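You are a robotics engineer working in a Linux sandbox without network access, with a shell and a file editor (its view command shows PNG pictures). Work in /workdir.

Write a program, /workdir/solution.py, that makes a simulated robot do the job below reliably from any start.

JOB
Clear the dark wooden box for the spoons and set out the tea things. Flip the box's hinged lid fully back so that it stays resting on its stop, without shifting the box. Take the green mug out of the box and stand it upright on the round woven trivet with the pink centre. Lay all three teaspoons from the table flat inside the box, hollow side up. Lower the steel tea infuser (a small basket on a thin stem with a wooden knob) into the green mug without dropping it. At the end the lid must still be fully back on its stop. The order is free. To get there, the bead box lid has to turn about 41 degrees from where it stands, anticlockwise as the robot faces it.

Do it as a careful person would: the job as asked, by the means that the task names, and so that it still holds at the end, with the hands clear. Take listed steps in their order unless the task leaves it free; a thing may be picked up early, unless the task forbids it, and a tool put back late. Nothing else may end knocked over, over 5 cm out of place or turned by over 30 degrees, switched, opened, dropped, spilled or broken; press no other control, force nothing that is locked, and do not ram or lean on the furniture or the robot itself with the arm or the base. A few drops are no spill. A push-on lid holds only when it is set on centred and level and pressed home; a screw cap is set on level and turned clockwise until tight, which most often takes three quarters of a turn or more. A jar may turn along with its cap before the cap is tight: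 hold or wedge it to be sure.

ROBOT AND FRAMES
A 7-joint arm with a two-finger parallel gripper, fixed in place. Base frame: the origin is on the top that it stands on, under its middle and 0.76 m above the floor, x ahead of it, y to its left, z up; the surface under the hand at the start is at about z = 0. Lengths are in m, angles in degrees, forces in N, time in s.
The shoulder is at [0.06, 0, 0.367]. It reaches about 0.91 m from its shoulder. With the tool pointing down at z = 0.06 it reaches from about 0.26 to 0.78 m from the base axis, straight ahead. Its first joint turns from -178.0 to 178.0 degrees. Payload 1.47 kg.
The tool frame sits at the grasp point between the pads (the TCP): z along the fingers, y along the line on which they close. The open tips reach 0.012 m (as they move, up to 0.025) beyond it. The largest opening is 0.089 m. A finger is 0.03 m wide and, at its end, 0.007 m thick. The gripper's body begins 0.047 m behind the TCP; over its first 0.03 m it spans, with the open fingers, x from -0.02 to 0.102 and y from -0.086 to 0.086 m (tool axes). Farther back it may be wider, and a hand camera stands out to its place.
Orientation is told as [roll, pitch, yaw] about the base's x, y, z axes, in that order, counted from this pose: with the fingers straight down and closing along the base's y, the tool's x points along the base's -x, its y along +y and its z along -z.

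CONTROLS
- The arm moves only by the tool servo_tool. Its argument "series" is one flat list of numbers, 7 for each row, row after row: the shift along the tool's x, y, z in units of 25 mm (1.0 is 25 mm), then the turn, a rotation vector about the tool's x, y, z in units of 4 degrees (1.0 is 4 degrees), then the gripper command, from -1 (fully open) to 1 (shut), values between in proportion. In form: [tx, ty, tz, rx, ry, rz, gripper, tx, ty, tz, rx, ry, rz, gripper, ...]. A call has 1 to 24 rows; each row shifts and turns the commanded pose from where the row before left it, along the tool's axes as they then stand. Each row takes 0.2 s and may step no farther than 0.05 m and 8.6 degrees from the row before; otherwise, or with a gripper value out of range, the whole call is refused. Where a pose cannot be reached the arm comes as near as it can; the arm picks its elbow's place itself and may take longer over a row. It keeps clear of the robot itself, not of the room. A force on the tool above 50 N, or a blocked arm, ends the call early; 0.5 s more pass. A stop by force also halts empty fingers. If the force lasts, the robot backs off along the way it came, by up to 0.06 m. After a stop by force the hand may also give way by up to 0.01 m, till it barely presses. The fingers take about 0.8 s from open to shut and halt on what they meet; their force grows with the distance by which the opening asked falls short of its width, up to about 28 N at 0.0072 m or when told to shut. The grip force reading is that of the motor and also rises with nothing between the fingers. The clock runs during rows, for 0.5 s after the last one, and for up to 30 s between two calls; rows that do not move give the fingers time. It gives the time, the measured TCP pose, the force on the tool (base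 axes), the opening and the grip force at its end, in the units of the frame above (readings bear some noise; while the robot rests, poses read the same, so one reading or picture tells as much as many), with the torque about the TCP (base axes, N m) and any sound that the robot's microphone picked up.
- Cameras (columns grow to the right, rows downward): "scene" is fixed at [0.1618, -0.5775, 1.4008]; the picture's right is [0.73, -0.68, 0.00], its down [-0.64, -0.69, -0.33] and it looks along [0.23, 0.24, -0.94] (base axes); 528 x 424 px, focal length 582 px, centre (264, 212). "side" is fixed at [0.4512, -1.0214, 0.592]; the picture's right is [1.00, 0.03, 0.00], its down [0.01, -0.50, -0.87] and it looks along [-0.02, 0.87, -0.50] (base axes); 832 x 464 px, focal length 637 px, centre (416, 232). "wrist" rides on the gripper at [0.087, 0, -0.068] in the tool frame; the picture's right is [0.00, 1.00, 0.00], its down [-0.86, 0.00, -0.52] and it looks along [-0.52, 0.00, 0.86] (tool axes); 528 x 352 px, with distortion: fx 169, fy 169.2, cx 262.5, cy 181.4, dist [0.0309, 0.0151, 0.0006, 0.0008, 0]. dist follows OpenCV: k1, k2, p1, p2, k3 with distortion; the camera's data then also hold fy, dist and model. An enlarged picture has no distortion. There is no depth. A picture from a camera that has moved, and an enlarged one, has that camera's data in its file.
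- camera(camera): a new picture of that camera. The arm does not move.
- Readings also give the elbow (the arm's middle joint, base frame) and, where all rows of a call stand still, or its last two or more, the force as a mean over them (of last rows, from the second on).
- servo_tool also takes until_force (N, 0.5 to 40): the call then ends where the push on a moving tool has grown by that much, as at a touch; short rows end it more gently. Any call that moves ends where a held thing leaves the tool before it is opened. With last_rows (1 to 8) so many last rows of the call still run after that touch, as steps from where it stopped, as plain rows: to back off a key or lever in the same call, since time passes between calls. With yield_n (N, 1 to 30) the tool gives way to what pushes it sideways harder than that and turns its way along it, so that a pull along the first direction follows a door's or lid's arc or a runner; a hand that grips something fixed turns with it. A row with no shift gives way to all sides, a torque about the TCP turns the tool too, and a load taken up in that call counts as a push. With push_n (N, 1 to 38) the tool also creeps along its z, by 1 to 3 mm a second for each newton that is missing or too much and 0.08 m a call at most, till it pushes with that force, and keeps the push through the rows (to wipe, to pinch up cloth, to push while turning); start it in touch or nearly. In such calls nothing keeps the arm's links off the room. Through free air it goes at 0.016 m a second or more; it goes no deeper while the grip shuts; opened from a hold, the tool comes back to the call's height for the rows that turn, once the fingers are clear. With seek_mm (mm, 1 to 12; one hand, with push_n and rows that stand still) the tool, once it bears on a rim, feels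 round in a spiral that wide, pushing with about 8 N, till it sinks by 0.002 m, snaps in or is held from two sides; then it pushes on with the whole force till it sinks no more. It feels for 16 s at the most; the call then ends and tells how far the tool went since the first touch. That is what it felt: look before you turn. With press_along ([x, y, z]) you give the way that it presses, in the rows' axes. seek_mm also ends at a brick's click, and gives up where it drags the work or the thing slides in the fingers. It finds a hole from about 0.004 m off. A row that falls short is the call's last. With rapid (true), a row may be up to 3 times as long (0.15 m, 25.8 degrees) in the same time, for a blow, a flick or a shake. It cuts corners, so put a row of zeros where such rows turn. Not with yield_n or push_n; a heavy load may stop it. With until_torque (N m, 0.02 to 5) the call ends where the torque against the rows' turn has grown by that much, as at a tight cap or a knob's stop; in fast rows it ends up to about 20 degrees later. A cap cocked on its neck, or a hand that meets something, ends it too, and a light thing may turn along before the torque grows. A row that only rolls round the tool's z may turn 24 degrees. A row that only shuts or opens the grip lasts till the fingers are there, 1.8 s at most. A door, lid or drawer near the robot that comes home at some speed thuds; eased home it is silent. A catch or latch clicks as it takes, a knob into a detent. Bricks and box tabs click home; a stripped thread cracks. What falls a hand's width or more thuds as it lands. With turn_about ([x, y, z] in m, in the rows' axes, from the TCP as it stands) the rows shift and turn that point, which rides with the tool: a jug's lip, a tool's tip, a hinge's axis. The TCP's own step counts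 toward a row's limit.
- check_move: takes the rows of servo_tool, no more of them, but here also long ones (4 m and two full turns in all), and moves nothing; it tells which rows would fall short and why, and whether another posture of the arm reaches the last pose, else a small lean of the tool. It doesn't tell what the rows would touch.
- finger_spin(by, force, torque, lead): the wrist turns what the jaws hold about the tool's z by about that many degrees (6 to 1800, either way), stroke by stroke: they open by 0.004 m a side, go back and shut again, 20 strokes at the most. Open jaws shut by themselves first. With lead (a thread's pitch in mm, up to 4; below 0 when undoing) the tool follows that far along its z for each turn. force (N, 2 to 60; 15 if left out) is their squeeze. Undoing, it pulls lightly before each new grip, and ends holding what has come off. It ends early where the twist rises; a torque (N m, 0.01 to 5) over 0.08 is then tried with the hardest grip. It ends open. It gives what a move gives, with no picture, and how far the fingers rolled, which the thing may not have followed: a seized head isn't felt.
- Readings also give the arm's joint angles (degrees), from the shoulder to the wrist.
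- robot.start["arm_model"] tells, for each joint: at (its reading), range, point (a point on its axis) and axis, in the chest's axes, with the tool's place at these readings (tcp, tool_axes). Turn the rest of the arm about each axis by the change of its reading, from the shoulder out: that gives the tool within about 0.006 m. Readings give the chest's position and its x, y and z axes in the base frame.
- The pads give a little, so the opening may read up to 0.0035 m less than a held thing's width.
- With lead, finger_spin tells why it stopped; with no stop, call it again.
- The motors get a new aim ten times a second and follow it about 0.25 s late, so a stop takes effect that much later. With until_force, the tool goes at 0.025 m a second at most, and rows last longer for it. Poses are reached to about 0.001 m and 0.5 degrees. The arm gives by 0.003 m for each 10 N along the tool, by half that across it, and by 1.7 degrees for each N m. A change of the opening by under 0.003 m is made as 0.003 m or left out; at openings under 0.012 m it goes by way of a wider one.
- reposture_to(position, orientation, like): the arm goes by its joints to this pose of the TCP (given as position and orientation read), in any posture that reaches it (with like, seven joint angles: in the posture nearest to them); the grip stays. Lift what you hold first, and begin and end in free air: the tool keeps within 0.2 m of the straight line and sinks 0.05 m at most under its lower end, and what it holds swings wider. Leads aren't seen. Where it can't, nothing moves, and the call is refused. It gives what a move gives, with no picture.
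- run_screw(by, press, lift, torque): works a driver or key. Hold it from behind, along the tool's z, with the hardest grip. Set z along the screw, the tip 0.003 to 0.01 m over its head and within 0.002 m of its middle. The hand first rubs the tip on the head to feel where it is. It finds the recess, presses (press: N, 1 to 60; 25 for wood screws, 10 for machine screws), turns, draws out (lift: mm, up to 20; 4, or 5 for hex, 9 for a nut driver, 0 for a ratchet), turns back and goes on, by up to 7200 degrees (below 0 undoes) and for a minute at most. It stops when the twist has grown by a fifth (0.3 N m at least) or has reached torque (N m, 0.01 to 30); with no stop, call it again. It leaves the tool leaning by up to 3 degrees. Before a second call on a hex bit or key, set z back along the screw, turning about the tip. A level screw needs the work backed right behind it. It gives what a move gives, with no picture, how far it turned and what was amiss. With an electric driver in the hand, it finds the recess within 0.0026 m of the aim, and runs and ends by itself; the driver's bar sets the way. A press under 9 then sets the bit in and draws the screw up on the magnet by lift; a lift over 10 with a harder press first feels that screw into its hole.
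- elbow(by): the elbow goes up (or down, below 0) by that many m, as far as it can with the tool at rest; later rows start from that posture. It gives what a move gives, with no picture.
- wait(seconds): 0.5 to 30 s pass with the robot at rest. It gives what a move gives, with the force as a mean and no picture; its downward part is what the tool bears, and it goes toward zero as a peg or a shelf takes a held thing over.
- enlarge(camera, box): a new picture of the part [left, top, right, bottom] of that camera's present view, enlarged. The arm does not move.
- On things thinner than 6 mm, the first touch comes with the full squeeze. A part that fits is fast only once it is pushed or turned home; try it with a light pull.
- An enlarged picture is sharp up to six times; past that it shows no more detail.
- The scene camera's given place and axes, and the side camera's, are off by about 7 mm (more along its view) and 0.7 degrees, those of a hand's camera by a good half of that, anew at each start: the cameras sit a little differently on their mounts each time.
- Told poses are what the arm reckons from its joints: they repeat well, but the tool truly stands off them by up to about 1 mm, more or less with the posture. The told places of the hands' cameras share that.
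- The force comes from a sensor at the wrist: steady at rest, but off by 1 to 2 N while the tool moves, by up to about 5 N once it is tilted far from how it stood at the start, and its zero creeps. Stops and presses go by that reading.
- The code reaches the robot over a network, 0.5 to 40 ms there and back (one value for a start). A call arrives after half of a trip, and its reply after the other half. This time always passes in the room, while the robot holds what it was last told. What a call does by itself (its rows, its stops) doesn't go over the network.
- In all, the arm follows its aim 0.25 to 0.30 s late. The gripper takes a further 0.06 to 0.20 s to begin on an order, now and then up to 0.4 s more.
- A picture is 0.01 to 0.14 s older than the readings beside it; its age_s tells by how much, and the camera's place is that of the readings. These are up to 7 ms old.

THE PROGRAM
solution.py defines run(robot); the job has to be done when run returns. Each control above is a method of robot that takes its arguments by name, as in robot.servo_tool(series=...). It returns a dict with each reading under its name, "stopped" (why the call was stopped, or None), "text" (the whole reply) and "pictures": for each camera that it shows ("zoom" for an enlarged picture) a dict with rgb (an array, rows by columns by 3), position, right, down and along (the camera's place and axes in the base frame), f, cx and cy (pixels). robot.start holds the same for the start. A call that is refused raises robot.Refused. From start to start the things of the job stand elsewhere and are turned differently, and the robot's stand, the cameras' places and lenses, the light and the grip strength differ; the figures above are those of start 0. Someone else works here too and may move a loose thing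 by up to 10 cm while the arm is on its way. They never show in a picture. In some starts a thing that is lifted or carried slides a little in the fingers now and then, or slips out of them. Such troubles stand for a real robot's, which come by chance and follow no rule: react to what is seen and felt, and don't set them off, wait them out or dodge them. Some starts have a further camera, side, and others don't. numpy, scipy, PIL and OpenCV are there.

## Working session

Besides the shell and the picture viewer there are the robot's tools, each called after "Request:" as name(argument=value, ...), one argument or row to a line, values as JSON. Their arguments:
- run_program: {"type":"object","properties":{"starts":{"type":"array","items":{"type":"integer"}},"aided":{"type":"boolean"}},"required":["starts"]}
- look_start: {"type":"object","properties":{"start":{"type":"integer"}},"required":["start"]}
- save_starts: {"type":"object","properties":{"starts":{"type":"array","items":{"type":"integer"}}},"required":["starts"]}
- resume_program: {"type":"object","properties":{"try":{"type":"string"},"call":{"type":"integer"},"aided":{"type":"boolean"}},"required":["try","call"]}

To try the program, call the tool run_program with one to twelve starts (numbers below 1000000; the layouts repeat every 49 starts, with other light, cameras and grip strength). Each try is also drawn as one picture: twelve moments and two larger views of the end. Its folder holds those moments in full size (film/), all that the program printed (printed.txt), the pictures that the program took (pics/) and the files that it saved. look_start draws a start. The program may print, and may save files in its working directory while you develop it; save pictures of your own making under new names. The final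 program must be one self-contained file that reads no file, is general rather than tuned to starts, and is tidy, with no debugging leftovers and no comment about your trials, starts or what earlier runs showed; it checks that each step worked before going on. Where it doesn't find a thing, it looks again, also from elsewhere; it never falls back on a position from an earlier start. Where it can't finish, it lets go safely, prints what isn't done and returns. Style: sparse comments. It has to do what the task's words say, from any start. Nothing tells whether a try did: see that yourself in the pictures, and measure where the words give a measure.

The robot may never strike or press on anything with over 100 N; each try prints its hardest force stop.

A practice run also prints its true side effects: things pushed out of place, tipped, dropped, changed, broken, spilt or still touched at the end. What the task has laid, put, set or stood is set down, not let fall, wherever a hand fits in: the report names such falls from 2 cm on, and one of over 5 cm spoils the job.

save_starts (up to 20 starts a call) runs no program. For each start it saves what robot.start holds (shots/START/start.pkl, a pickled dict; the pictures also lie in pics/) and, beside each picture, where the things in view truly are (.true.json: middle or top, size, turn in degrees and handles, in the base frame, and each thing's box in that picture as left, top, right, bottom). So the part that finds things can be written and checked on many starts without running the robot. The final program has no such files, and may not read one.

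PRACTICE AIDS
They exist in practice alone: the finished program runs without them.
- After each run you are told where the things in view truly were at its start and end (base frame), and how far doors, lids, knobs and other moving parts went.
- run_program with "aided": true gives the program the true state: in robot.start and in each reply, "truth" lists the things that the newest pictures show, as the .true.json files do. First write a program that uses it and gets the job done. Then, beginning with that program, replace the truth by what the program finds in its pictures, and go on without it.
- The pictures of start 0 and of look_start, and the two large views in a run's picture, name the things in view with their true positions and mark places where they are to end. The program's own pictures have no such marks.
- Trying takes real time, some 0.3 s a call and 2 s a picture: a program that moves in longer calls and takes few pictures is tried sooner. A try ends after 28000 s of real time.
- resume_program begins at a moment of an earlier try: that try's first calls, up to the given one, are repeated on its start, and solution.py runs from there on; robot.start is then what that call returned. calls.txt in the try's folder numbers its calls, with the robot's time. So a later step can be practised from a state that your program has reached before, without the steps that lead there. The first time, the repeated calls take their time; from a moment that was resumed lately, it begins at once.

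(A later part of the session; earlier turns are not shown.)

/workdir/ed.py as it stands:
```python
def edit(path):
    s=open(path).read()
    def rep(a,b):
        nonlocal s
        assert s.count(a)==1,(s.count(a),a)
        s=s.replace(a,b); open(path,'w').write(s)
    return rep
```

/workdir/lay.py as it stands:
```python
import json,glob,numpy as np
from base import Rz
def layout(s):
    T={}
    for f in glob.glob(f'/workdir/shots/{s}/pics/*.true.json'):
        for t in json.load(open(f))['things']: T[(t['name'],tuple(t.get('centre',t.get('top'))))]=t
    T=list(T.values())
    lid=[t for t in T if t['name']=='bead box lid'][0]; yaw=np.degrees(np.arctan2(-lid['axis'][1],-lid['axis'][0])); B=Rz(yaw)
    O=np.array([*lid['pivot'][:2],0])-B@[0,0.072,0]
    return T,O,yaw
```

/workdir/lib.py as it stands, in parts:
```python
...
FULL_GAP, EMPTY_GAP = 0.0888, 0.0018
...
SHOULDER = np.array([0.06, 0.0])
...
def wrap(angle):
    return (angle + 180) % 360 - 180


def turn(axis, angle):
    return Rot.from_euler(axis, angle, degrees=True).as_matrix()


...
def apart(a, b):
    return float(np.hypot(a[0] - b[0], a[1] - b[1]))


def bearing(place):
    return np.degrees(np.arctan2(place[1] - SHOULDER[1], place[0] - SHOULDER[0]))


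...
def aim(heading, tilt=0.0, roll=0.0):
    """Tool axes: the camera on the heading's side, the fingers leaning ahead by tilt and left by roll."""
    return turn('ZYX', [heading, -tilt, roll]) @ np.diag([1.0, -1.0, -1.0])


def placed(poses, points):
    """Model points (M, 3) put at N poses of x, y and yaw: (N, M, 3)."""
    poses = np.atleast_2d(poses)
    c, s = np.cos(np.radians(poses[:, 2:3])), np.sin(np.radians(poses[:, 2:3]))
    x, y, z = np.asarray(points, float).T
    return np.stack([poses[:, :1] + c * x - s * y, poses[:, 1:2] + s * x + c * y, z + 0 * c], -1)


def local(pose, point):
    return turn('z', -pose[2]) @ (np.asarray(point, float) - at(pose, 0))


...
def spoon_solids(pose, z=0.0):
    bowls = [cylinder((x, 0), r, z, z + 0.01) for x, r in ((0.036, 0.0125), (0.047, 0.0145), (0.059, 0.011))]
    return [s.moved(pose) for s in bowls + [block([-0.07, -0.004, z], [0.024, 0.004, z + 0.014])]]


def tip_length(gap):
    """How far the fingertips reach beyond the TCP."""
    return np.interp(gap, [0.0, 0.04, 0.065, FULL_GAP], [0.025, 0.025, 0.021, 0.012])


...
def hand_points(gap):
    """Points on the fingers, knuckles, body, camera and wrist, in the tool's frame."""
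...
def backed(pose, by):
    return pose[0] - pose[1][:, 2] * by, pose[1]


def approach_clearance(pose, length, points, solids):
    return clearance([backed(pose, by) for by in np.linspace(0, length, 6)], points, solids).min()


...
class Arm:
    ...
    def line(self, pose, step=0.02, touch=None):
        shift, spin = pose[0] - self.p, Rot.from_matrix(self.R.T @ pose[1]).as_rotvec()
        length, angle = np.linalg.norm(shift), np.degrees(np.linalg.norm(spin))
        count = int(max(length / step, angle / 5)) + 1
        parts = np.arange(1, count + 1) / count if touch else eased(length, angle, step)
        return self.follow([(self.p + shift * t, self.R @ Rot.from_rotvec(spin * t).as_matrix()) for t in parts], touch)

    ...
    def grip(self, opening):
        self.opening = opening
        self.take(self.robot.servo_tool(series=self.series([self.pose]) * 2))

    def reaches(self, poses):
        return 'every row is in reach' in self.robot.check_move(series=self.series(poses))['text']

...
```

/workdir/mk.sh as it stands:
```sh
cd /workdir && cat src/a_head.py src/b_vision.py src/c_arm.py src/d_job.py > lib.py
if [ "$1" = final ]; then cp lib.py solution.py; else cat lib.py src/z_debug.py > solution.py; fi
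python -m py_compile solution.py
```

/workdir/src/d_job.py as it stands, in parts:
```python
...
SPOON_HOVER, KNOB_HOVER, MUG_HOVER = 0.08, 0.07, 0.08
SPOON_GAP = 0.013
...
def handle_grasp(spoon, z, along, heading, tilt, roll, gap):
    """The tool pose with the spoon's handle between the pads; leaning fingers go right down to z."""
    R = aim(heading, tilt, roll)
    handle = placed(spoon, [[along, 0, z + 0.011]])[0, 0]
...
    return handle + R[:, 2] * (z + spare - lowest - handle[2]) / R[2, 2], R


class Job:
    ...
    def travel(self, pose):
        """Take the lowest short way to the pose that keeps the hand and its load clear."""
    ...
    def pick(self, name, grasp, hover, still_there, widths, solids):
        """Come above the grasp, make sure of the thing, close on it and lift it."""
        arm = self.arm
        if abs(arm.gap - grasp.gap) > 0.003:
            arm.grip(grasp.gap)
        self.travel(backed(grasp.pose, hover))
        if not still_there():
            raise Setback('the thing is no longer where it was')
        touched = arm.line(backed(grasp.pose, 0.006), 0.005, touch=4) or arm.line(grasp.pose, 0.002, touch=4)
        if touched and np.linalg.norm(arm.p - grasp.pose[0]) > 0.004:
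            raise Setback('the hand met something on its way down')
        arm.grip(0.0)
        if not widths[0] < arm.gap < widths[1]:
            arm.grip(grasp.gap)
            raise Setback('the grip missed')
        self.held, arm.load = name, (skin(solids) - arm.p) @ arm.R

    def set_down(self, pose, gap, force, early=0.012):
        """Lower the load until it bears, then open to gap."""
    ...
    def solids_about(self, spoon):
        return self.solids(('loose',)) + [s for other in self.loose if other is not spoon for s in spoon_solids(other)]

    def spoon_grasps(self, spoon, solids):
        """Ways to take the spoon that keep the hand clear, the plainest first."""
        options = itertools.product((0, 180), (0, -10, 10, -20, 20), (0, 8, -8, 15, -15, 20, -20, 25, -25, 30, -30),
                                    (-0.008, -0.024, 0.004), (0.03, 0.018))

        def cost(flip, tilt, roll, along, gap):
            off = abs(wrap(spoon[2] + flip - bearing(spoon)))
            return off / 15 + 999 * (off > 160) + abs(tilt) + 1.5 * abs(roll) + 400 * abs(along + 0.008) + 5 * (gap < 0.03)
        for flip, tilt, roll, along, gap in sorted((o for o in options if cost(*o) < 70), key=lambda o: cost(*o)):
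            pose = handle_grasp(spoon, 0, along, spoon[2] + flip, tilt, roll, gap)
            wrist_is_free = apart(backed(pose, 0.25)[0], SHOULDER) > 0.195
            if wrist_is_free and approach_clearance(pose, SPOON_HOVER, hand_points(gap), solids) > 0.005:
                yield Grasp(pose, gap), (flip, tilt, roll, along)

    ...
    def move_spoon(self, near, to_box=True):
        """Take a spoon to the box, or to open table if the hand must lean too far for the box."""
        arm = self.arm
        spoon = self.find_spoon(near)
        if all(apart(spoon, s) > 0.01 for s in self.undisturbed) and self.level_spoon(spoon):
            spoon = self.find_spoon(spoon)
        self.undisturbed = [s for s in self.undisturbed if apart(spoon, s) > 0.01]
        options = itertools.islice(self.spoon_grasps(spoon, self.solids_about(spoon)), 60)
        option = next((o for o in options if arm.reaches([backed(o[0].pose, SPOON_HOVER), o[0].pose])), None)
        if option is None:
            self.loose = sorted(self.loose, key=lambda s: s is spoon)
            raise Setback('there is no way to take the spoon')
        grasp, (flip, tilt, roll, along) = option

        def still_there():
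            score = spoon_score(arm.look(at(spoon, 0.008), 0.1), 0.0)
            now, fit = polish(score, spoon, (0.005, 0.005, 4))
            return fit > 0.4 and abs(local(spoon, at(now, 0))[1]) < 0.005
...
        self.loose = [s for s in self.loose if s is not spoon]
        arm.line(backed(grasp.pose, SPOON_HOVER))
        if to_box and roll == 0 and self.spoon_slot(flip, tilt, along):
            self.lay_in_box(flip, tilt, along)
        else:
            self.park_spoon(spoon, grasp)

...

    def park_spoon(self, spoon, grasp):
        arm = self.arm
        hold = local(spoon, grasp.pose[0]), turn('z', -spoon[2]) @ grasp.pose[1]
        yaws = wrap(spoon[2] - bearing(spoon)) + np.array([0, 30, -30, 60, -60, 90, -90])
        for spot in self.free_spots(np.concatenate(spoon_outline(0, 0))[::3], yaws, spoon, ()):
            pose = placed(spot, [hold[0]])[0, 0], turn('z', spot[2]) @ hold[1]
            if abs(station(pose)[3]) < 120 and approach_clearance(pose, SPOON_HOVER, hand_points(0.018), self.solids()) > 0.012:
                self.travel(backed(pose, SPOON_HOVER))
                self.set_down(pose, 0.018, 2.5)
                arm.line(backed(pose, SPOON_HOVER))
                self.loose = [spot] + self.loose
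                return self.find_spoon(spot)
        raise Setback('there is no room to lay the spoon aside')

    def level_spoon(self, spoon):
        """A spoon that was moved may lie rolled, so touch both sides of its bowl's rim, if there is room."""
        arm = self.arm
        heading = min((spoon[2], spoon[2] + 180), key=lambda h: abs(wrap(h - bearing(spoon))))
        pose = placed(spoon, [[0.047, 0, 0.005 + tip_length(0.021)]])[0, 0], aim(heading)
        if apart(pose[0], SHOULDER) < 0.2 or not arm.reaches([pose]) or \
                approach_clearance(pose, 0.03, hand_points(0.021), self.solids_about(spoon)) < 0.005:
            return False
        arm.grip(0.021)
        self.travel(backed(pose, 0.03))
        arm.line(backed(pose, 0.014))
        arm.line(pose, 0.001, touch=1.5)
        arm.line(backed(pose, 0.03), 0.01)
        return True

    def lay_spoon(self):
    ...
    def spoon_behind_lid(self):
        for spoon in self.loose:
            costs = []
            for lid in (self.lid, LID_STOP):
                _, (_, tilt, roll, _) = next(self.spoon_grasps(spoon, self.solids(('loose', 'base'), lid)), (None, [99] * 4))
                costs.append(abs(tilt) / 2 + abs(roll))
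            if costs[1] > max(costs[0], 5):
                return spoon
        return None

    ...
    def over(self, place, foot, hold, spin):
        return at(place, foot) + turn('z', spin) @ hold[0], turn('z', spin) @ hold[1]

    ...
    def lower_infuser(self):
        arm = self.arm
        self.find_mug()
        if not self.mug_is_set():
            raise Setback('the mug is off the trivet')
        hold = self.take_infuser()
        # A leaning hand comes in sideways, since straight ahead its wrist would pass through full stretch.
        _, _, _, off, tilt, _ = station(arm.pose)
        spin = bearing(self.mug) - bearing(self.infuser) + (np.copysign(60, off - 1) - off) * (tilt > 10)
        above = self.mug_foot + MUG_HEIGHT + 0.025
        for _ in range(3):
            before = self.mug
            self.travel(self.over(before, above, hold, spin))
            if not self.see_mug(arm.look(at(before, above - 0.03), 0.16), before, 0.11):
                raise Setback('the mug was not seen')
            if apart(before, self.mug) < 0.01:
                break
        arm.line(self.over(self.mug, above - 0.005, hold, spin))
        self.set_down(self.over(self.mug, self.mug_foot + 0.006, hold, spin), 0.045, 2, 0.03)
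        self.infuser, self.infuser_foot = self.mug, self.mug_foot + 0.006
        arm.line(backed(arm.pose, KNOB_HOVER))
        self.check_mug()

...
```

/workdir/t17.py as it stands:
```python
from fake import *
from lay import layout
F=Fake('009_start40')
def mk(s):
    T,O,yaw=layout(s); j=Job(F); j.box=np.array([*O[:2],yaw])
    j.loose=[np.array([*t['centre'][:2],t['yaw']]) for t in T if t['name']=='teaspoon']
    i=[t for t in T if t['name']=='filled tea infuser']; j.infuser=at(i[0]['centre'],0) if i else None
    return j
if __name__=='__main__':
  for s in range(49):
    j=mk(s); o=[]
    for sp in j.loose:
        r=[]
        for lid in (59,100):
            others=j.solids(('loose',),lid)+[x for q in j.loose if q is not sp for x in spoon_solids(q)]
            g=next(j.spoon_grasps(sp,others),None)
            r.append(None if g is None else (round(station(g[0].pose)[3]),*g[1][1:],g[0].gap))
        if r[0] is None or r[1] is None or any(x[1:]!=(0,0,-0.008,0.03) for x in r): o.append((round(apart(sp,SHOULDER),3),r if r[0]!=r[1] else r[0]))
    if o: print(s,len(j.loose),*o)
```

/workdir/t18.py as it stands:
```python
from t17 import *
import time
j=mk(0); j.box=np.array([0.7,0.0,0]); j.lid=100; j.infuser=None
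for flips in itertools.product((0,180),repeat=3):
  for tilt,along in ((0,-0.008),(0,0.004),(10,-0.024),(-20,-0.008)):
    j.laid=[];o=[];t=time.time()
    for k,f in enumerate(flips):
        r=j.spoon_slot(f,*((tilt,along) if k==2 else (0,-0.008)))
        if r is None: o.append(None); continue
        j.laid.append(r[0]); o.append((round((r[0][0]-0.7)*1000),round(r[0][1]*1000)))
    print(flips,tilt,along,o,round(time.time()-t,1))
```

View /workdir/v/m.png

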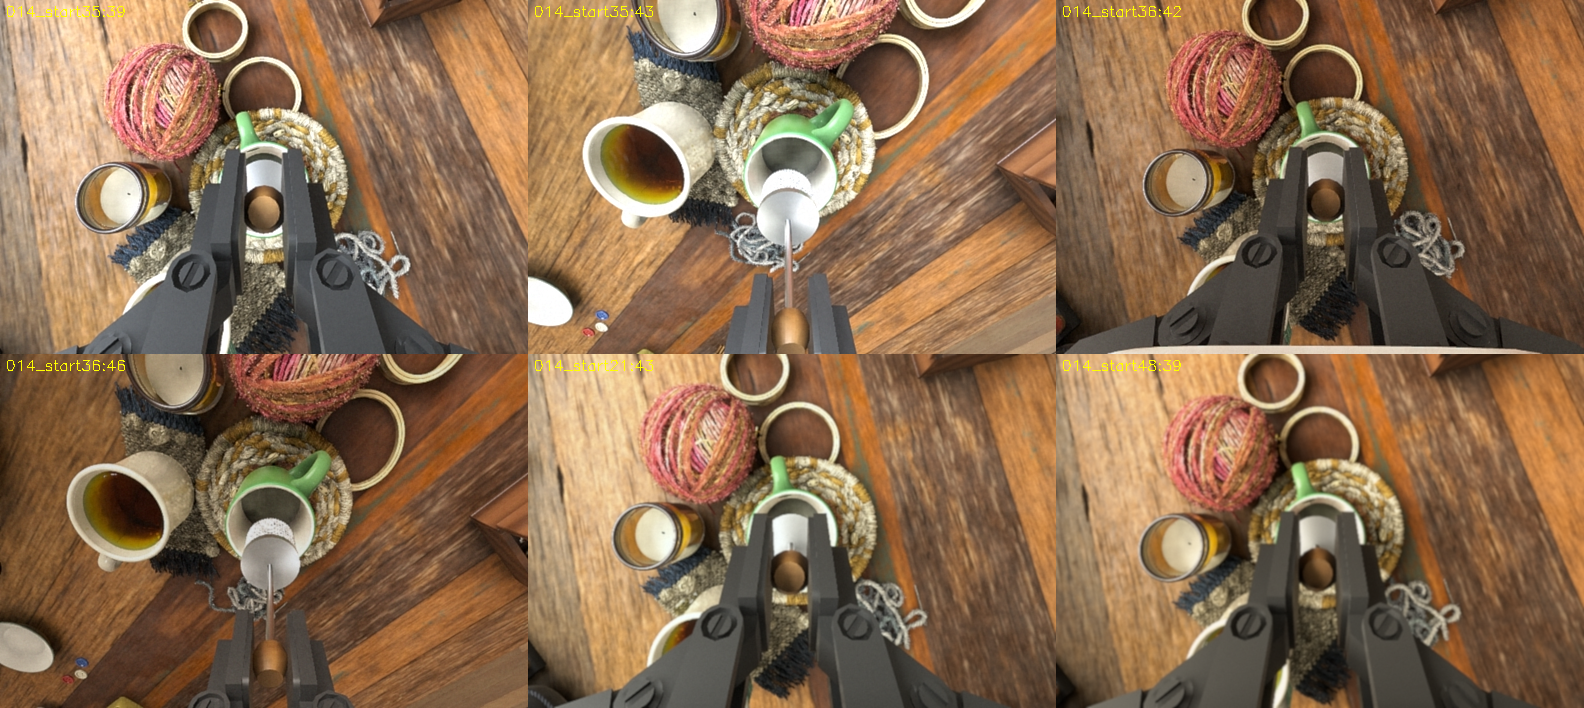

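```bash
cd /workdir && python - <<'E'
from ed import edit
rep=edit('src/d_job.py')
rep('''    """The tool pose with the spoon's handle between the pads; leaning fingers go right down to z."""''',
'''    """The tool pose with the spoon's handle between the pads and the fingertips just above z."""''')
rep('''    lowest, spare = (hand_points(gap) @ R[2]).min(), np.interp(np.hypot(tilt, roll), [5, 20], [0.003, -0.001])
    return handle + R[:, 2] * (z + spare - lowest - handle[2]) / R[2, 2], R''','''    lowest = (hand_points(gap) @ R[2]).min()
    return handle + R[:, 2] * (z + 0.002 - lowest - handle[2]) / R[2, 2], R''')
rep('''        arm.grip(0.0)
        if not widths''','''        if name == 'spoon':
            # The handle lies low, so narrow the fingers round it and bring their tips down to the table.
            arm.grip(SPOON_GAP)
            arm.line(backed(grasp.pose, -0.008), 0.001, touch=2)
        arm.grip(0.0)
        if not widths''')
rep('''(-0.008, -0.024, 0.004), (0.03, 0.018))''','''(0, 0.005, -0.01, -0.024), (0.03, 0.018))''')
rep('400 * abs(along + 0.008)','400 * abs(along)')
rep('''        self.pick('spoon', grasp, SPOON_HOVER, still_there, (0.0045, 0.012), spoon_solids(spoon))
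        self.loose = [s for s in self.loose if s is not spoon]
''','''        # A hand that leans sideways may turn the handle on edge; it falls back when laid aside at that lean.
        self.pick('spoon', grasp, SPOON_HOVER, still_there, (EMPTY_GAP if roll else 0.0045, 0.012), spoon_solids(spoon))
        self.loose = [s for s in self.loose if s is not spoon]
        hold = local(spoon, arm.p), turn('z', -spoon[2]) @ arm.R
''')
rep('self.park_spoon(spoon, grasp)','self.park_spoon(spoon, hold)')
rep('''    def park_spoon(self, spoon, grasp):
        arm = self.arm
        hold = local(spoon, grasp.pose[0]), turn('z', -spoon[2]) @ grasp.pose[1]
''','''    def park_spoon(self, spoon, hold):
        arm = self.arm
''')
rep('self.set_down(pose, 0.018, 2.5)','self.set_down(pose, SPOON_GAP, 2.5, 0.016)')
rep('''        heading = min((spoon[2], spoon[2] + 180), key=lambda h: abs(wrap(h - bearing(spoon))))
        pose = placed(spoon, [[0.047, 0, 0.005 + tip_length(0.021)]])[0, 0], aim(heading)
        if apart(pose[0], SHOULDER) < 0.2 or not arm.reaches([pose]) or \\
                approach_clearance(pose, 0.03, hand_points(0.021), self.solids_about(spoon)) < 0.005:
            return False
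        arm.grip(0.021)
        self.travel(backed(pose, 0.03))
        arm.line(backed(pose, 0.014))
        arm.line(pose, 0.001, touch=1.5)
        arm.line(backed(pose, 0.03), 0.01)
        return True
''','''        bowl = placed(spoon, [[0.047, 0, 0.005 + tip_length(0.021)]])[0, 0]
        for off in sorted(wrap(spoon[2] + np.array([0, 180]) - bearing(bowl)), key=abs):
            pose = bowl, aim(bearing(bowl) + off)
            room = approach_clearance(pose, 0.03, hand_points(0.021), self.solids_about(spoon))
            if abs(off) < 160 and room > 0.005 and apart(bowl, SHOULDER) > 0.2 and arm.reaches([pose]):
                arm.grip(0.021)
                self.travel(backed(pose, 0.03))
                arm.line(backed(pose, 0.014))
                arm.line(pose, 0.001, touch=1.5)
                arm.line(backed(pose, 0.03), 0.01)
                return True
        return False
''')
rep('if costs[1] > max(costs[0], 5):','if costs[1] > costs[0]:')
rep('''            self.travel(self.over(before, above, hold, spin))
''','''            p, R = self.over(before, above + 0.0004 * tilt, hold, spin)
            self.travel((p - 0.002 * tilt * R[:, 0] * [1, 1, 0], R))
''')
E
sed -i 's/(0,0,-0.008,0.03)/(0,0,0,0.03)/' t17.py; sh mk.sh; python t17.py; sed -i 's/((0,-0.008),(0,0.004),(10,-0.024),(-20,-0.008))/((0,0),(10,-0.024),(-10,0.005))/; s/else (0,-0.008)/else (0,0)/' t18.py; python t18.py
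```

```text
5 3 (0.545, [(-16, 0, -8, -0.01, 0.03), (-16, 0, -20, 0, 0.03)])
10 3 (0.584, (5, 0, 0, 0, 0.018)) (0.477, [(-16, 0, 0, 0, 0.03), (-16, 0, -8, 0, 0.03)])
14 3 (0.187, (23, -10, 0, 0, 0.03))
21 3 (0.566, [(-15, 0, -20, 0, 0.03), None])
22 3 (0.426, [(-46, 0, 0, 0.005, 0.03), (134, 0, 0, 0, 0.03)])
25 3 (0.188, (61, 0, 0, -0.024, 0.03))
32 3 (0.432, [(-20, 10, 0, 0, 0.03), (-20, 0, 0, 0, 0.03)])
33 3 (0.558, [(-13, 20, 0, -0.024, 0.03), (-14, 0, -30, -0.024, 0.03)])
34 3 (0.166, (72, 0, 8, 0, 0.03))
35 3 (0.165, (-94, 0, -8, 0.005, 0.018))
36 3 (0.495, [(-88, 0, 15, 0, 0.018), (-88, 0, 8, 0, 0.03)])
38 3 (0.185, (-29, -10, 0, 0, 0.03))
39 3 (0.182, (-1, 0, 0, -0.024, 0.03))
40 3 (0.188, (29, -10, 0, 0, 0.03))
41 3 (0.167, (46, -10, 0, 0, 0.03)) (0.536, [(-23, 0, -8, 0, 0.03), (156, -10, 0, -0.024, 0.03)])
47 3 (0.451, [(21, 10, 0, -0.024, 0.03), (20, 0, 0, -0.01, 0.03)])
48 3 (0.194, (47, 0, 0, 0.005, 0.03)) (0.598, [(-22, 0, -8, 0, 0.03), (-22, 0, -20, 0, 0.018)])
(0, 0, 0) 0 0 [(22, -33), (22, 17), (-22, -8)] 1.0
(0, 0, 0) 10 -0.024 [(22, -33), (22, 17), (-22, -8)] 1.0
(0, 0, 0) -10 0.005 [(22, -33), (22, 17), (-22, -8)] 1.1
(0, 0, 180) 0 0 [(22, -33), (22, 17), (-22, -8)] 1.1
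(0, 0, 180) 10 -0.024 [(22, -33), (22, 17), (-22, -8)] 1.2
(0, 0, 180) -10 0.005 [(22, -33), (22, 17), (-22, -8)] 1.1
(0, 180, 0) 0 0 [(22, -33), (-22, 17), (-22, -8)] 1.1
(0, 180, 0) 10 -0.024 [(22, -33), (-22, 17), (-7, -8)] 1.1
(0, 180, 0) -10 0.005 [(22, -33), (-22, 17), (-22, -8)] 1.1
(0, 180, 180) 0 0 [(22, -33), (-22, 17), (22, -8)] 1.1
(0, 180, 180) 10 -0.024 [(22, -33), (-22, 17), (7, -8)] 1.0
(0, 180, 180) -10 0.005 [(22, -33), (-22, 17), (22, -8)] 1.0
(180, 0, 0) 0 0 [(-22, -33), (22, 17), (-22, -8)] 1.0
(180, 0, 0) 10 -0.024 [(-22, -33), (22, 17), (-7, -8)] 1.0
(180, 0, 0) -10 0.005 [(-22, -33), (22, 17), (-22, -8)] 1.0
(180, 0, 180) 0 0 [(-22, -33), (22, 17), (22, -8)] 1.0
(180, 0, 180) 10 -0.024 [(-22, -33), (22, 17), (7, -8)] 1.0
(180, 0, 180) -10 0.005 [(-22, -33), (22, 17), (22, -8)] 1.0
(180, 180, 0) 0 0 [(-22, -33), (-22, 17), (22, -8)] 1.0
(180, 180, 0) 10 -0.024 [(-22, -33), (-22, 17), (22, -8)] 1.0
(180, 180, 0) -10 0.005 [(-22, -33), (-22, 17), (22, -8)] 1.0
(180, 180, 180) 0 0 [(-22, -33), (-22, 17), (22, -8)] 1.0
(180, 180, 180) 10 -0.024 [(-22, -33), (-22, 17), (22, -8)] 1.0
(180, 180, 180) -10 0.005 [(-22, -33), (-22, 17), (22, -8)] 1.0
```

```bash
cd /workdir && ls && wc -l src/*.py solution.py && cat mk.sh
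```

```text
__pycache__
base.py
cx.sh
dv.py
ed.py
exp1.py
exp2.py
fake.py
fin.py
hold.py
lay.py
lg.sh
lib.py
lv.sh
meas.py
mk.sh
mm.py
mont.py
mounts.pkl
ov.py
pics
pk.py
runs
rv.py
shots
solution.py
sp.py
src
start0
t1.py
t10.py
t11.py
t12.py
t13.py
t14.py
t15.py
t16.py
t17.py
t18.py
t19.py
t2.py
t3.pkl
t3.py
t4.py
t5.py
t6.py
t7.py
t8.py
t9.py
tab.py
v
vis.py
vis2.py
   193 src/a_head.py
   373 src/b_vision.py
   126 src/c_arm.py
   684 src/d_job.py
    83 src/z_debug.py
  1459 solution.py
  2918 total
cd /workdir && cat src/a_head.py src/b_vision.py src/c_arm.py src/d_job.py > lib.py
if [ "$1" = final ]; then cp lib.py solution.py; else cat lib.py src/z_debug.py > solution.py; fi
python -m py_compile solution.py
```

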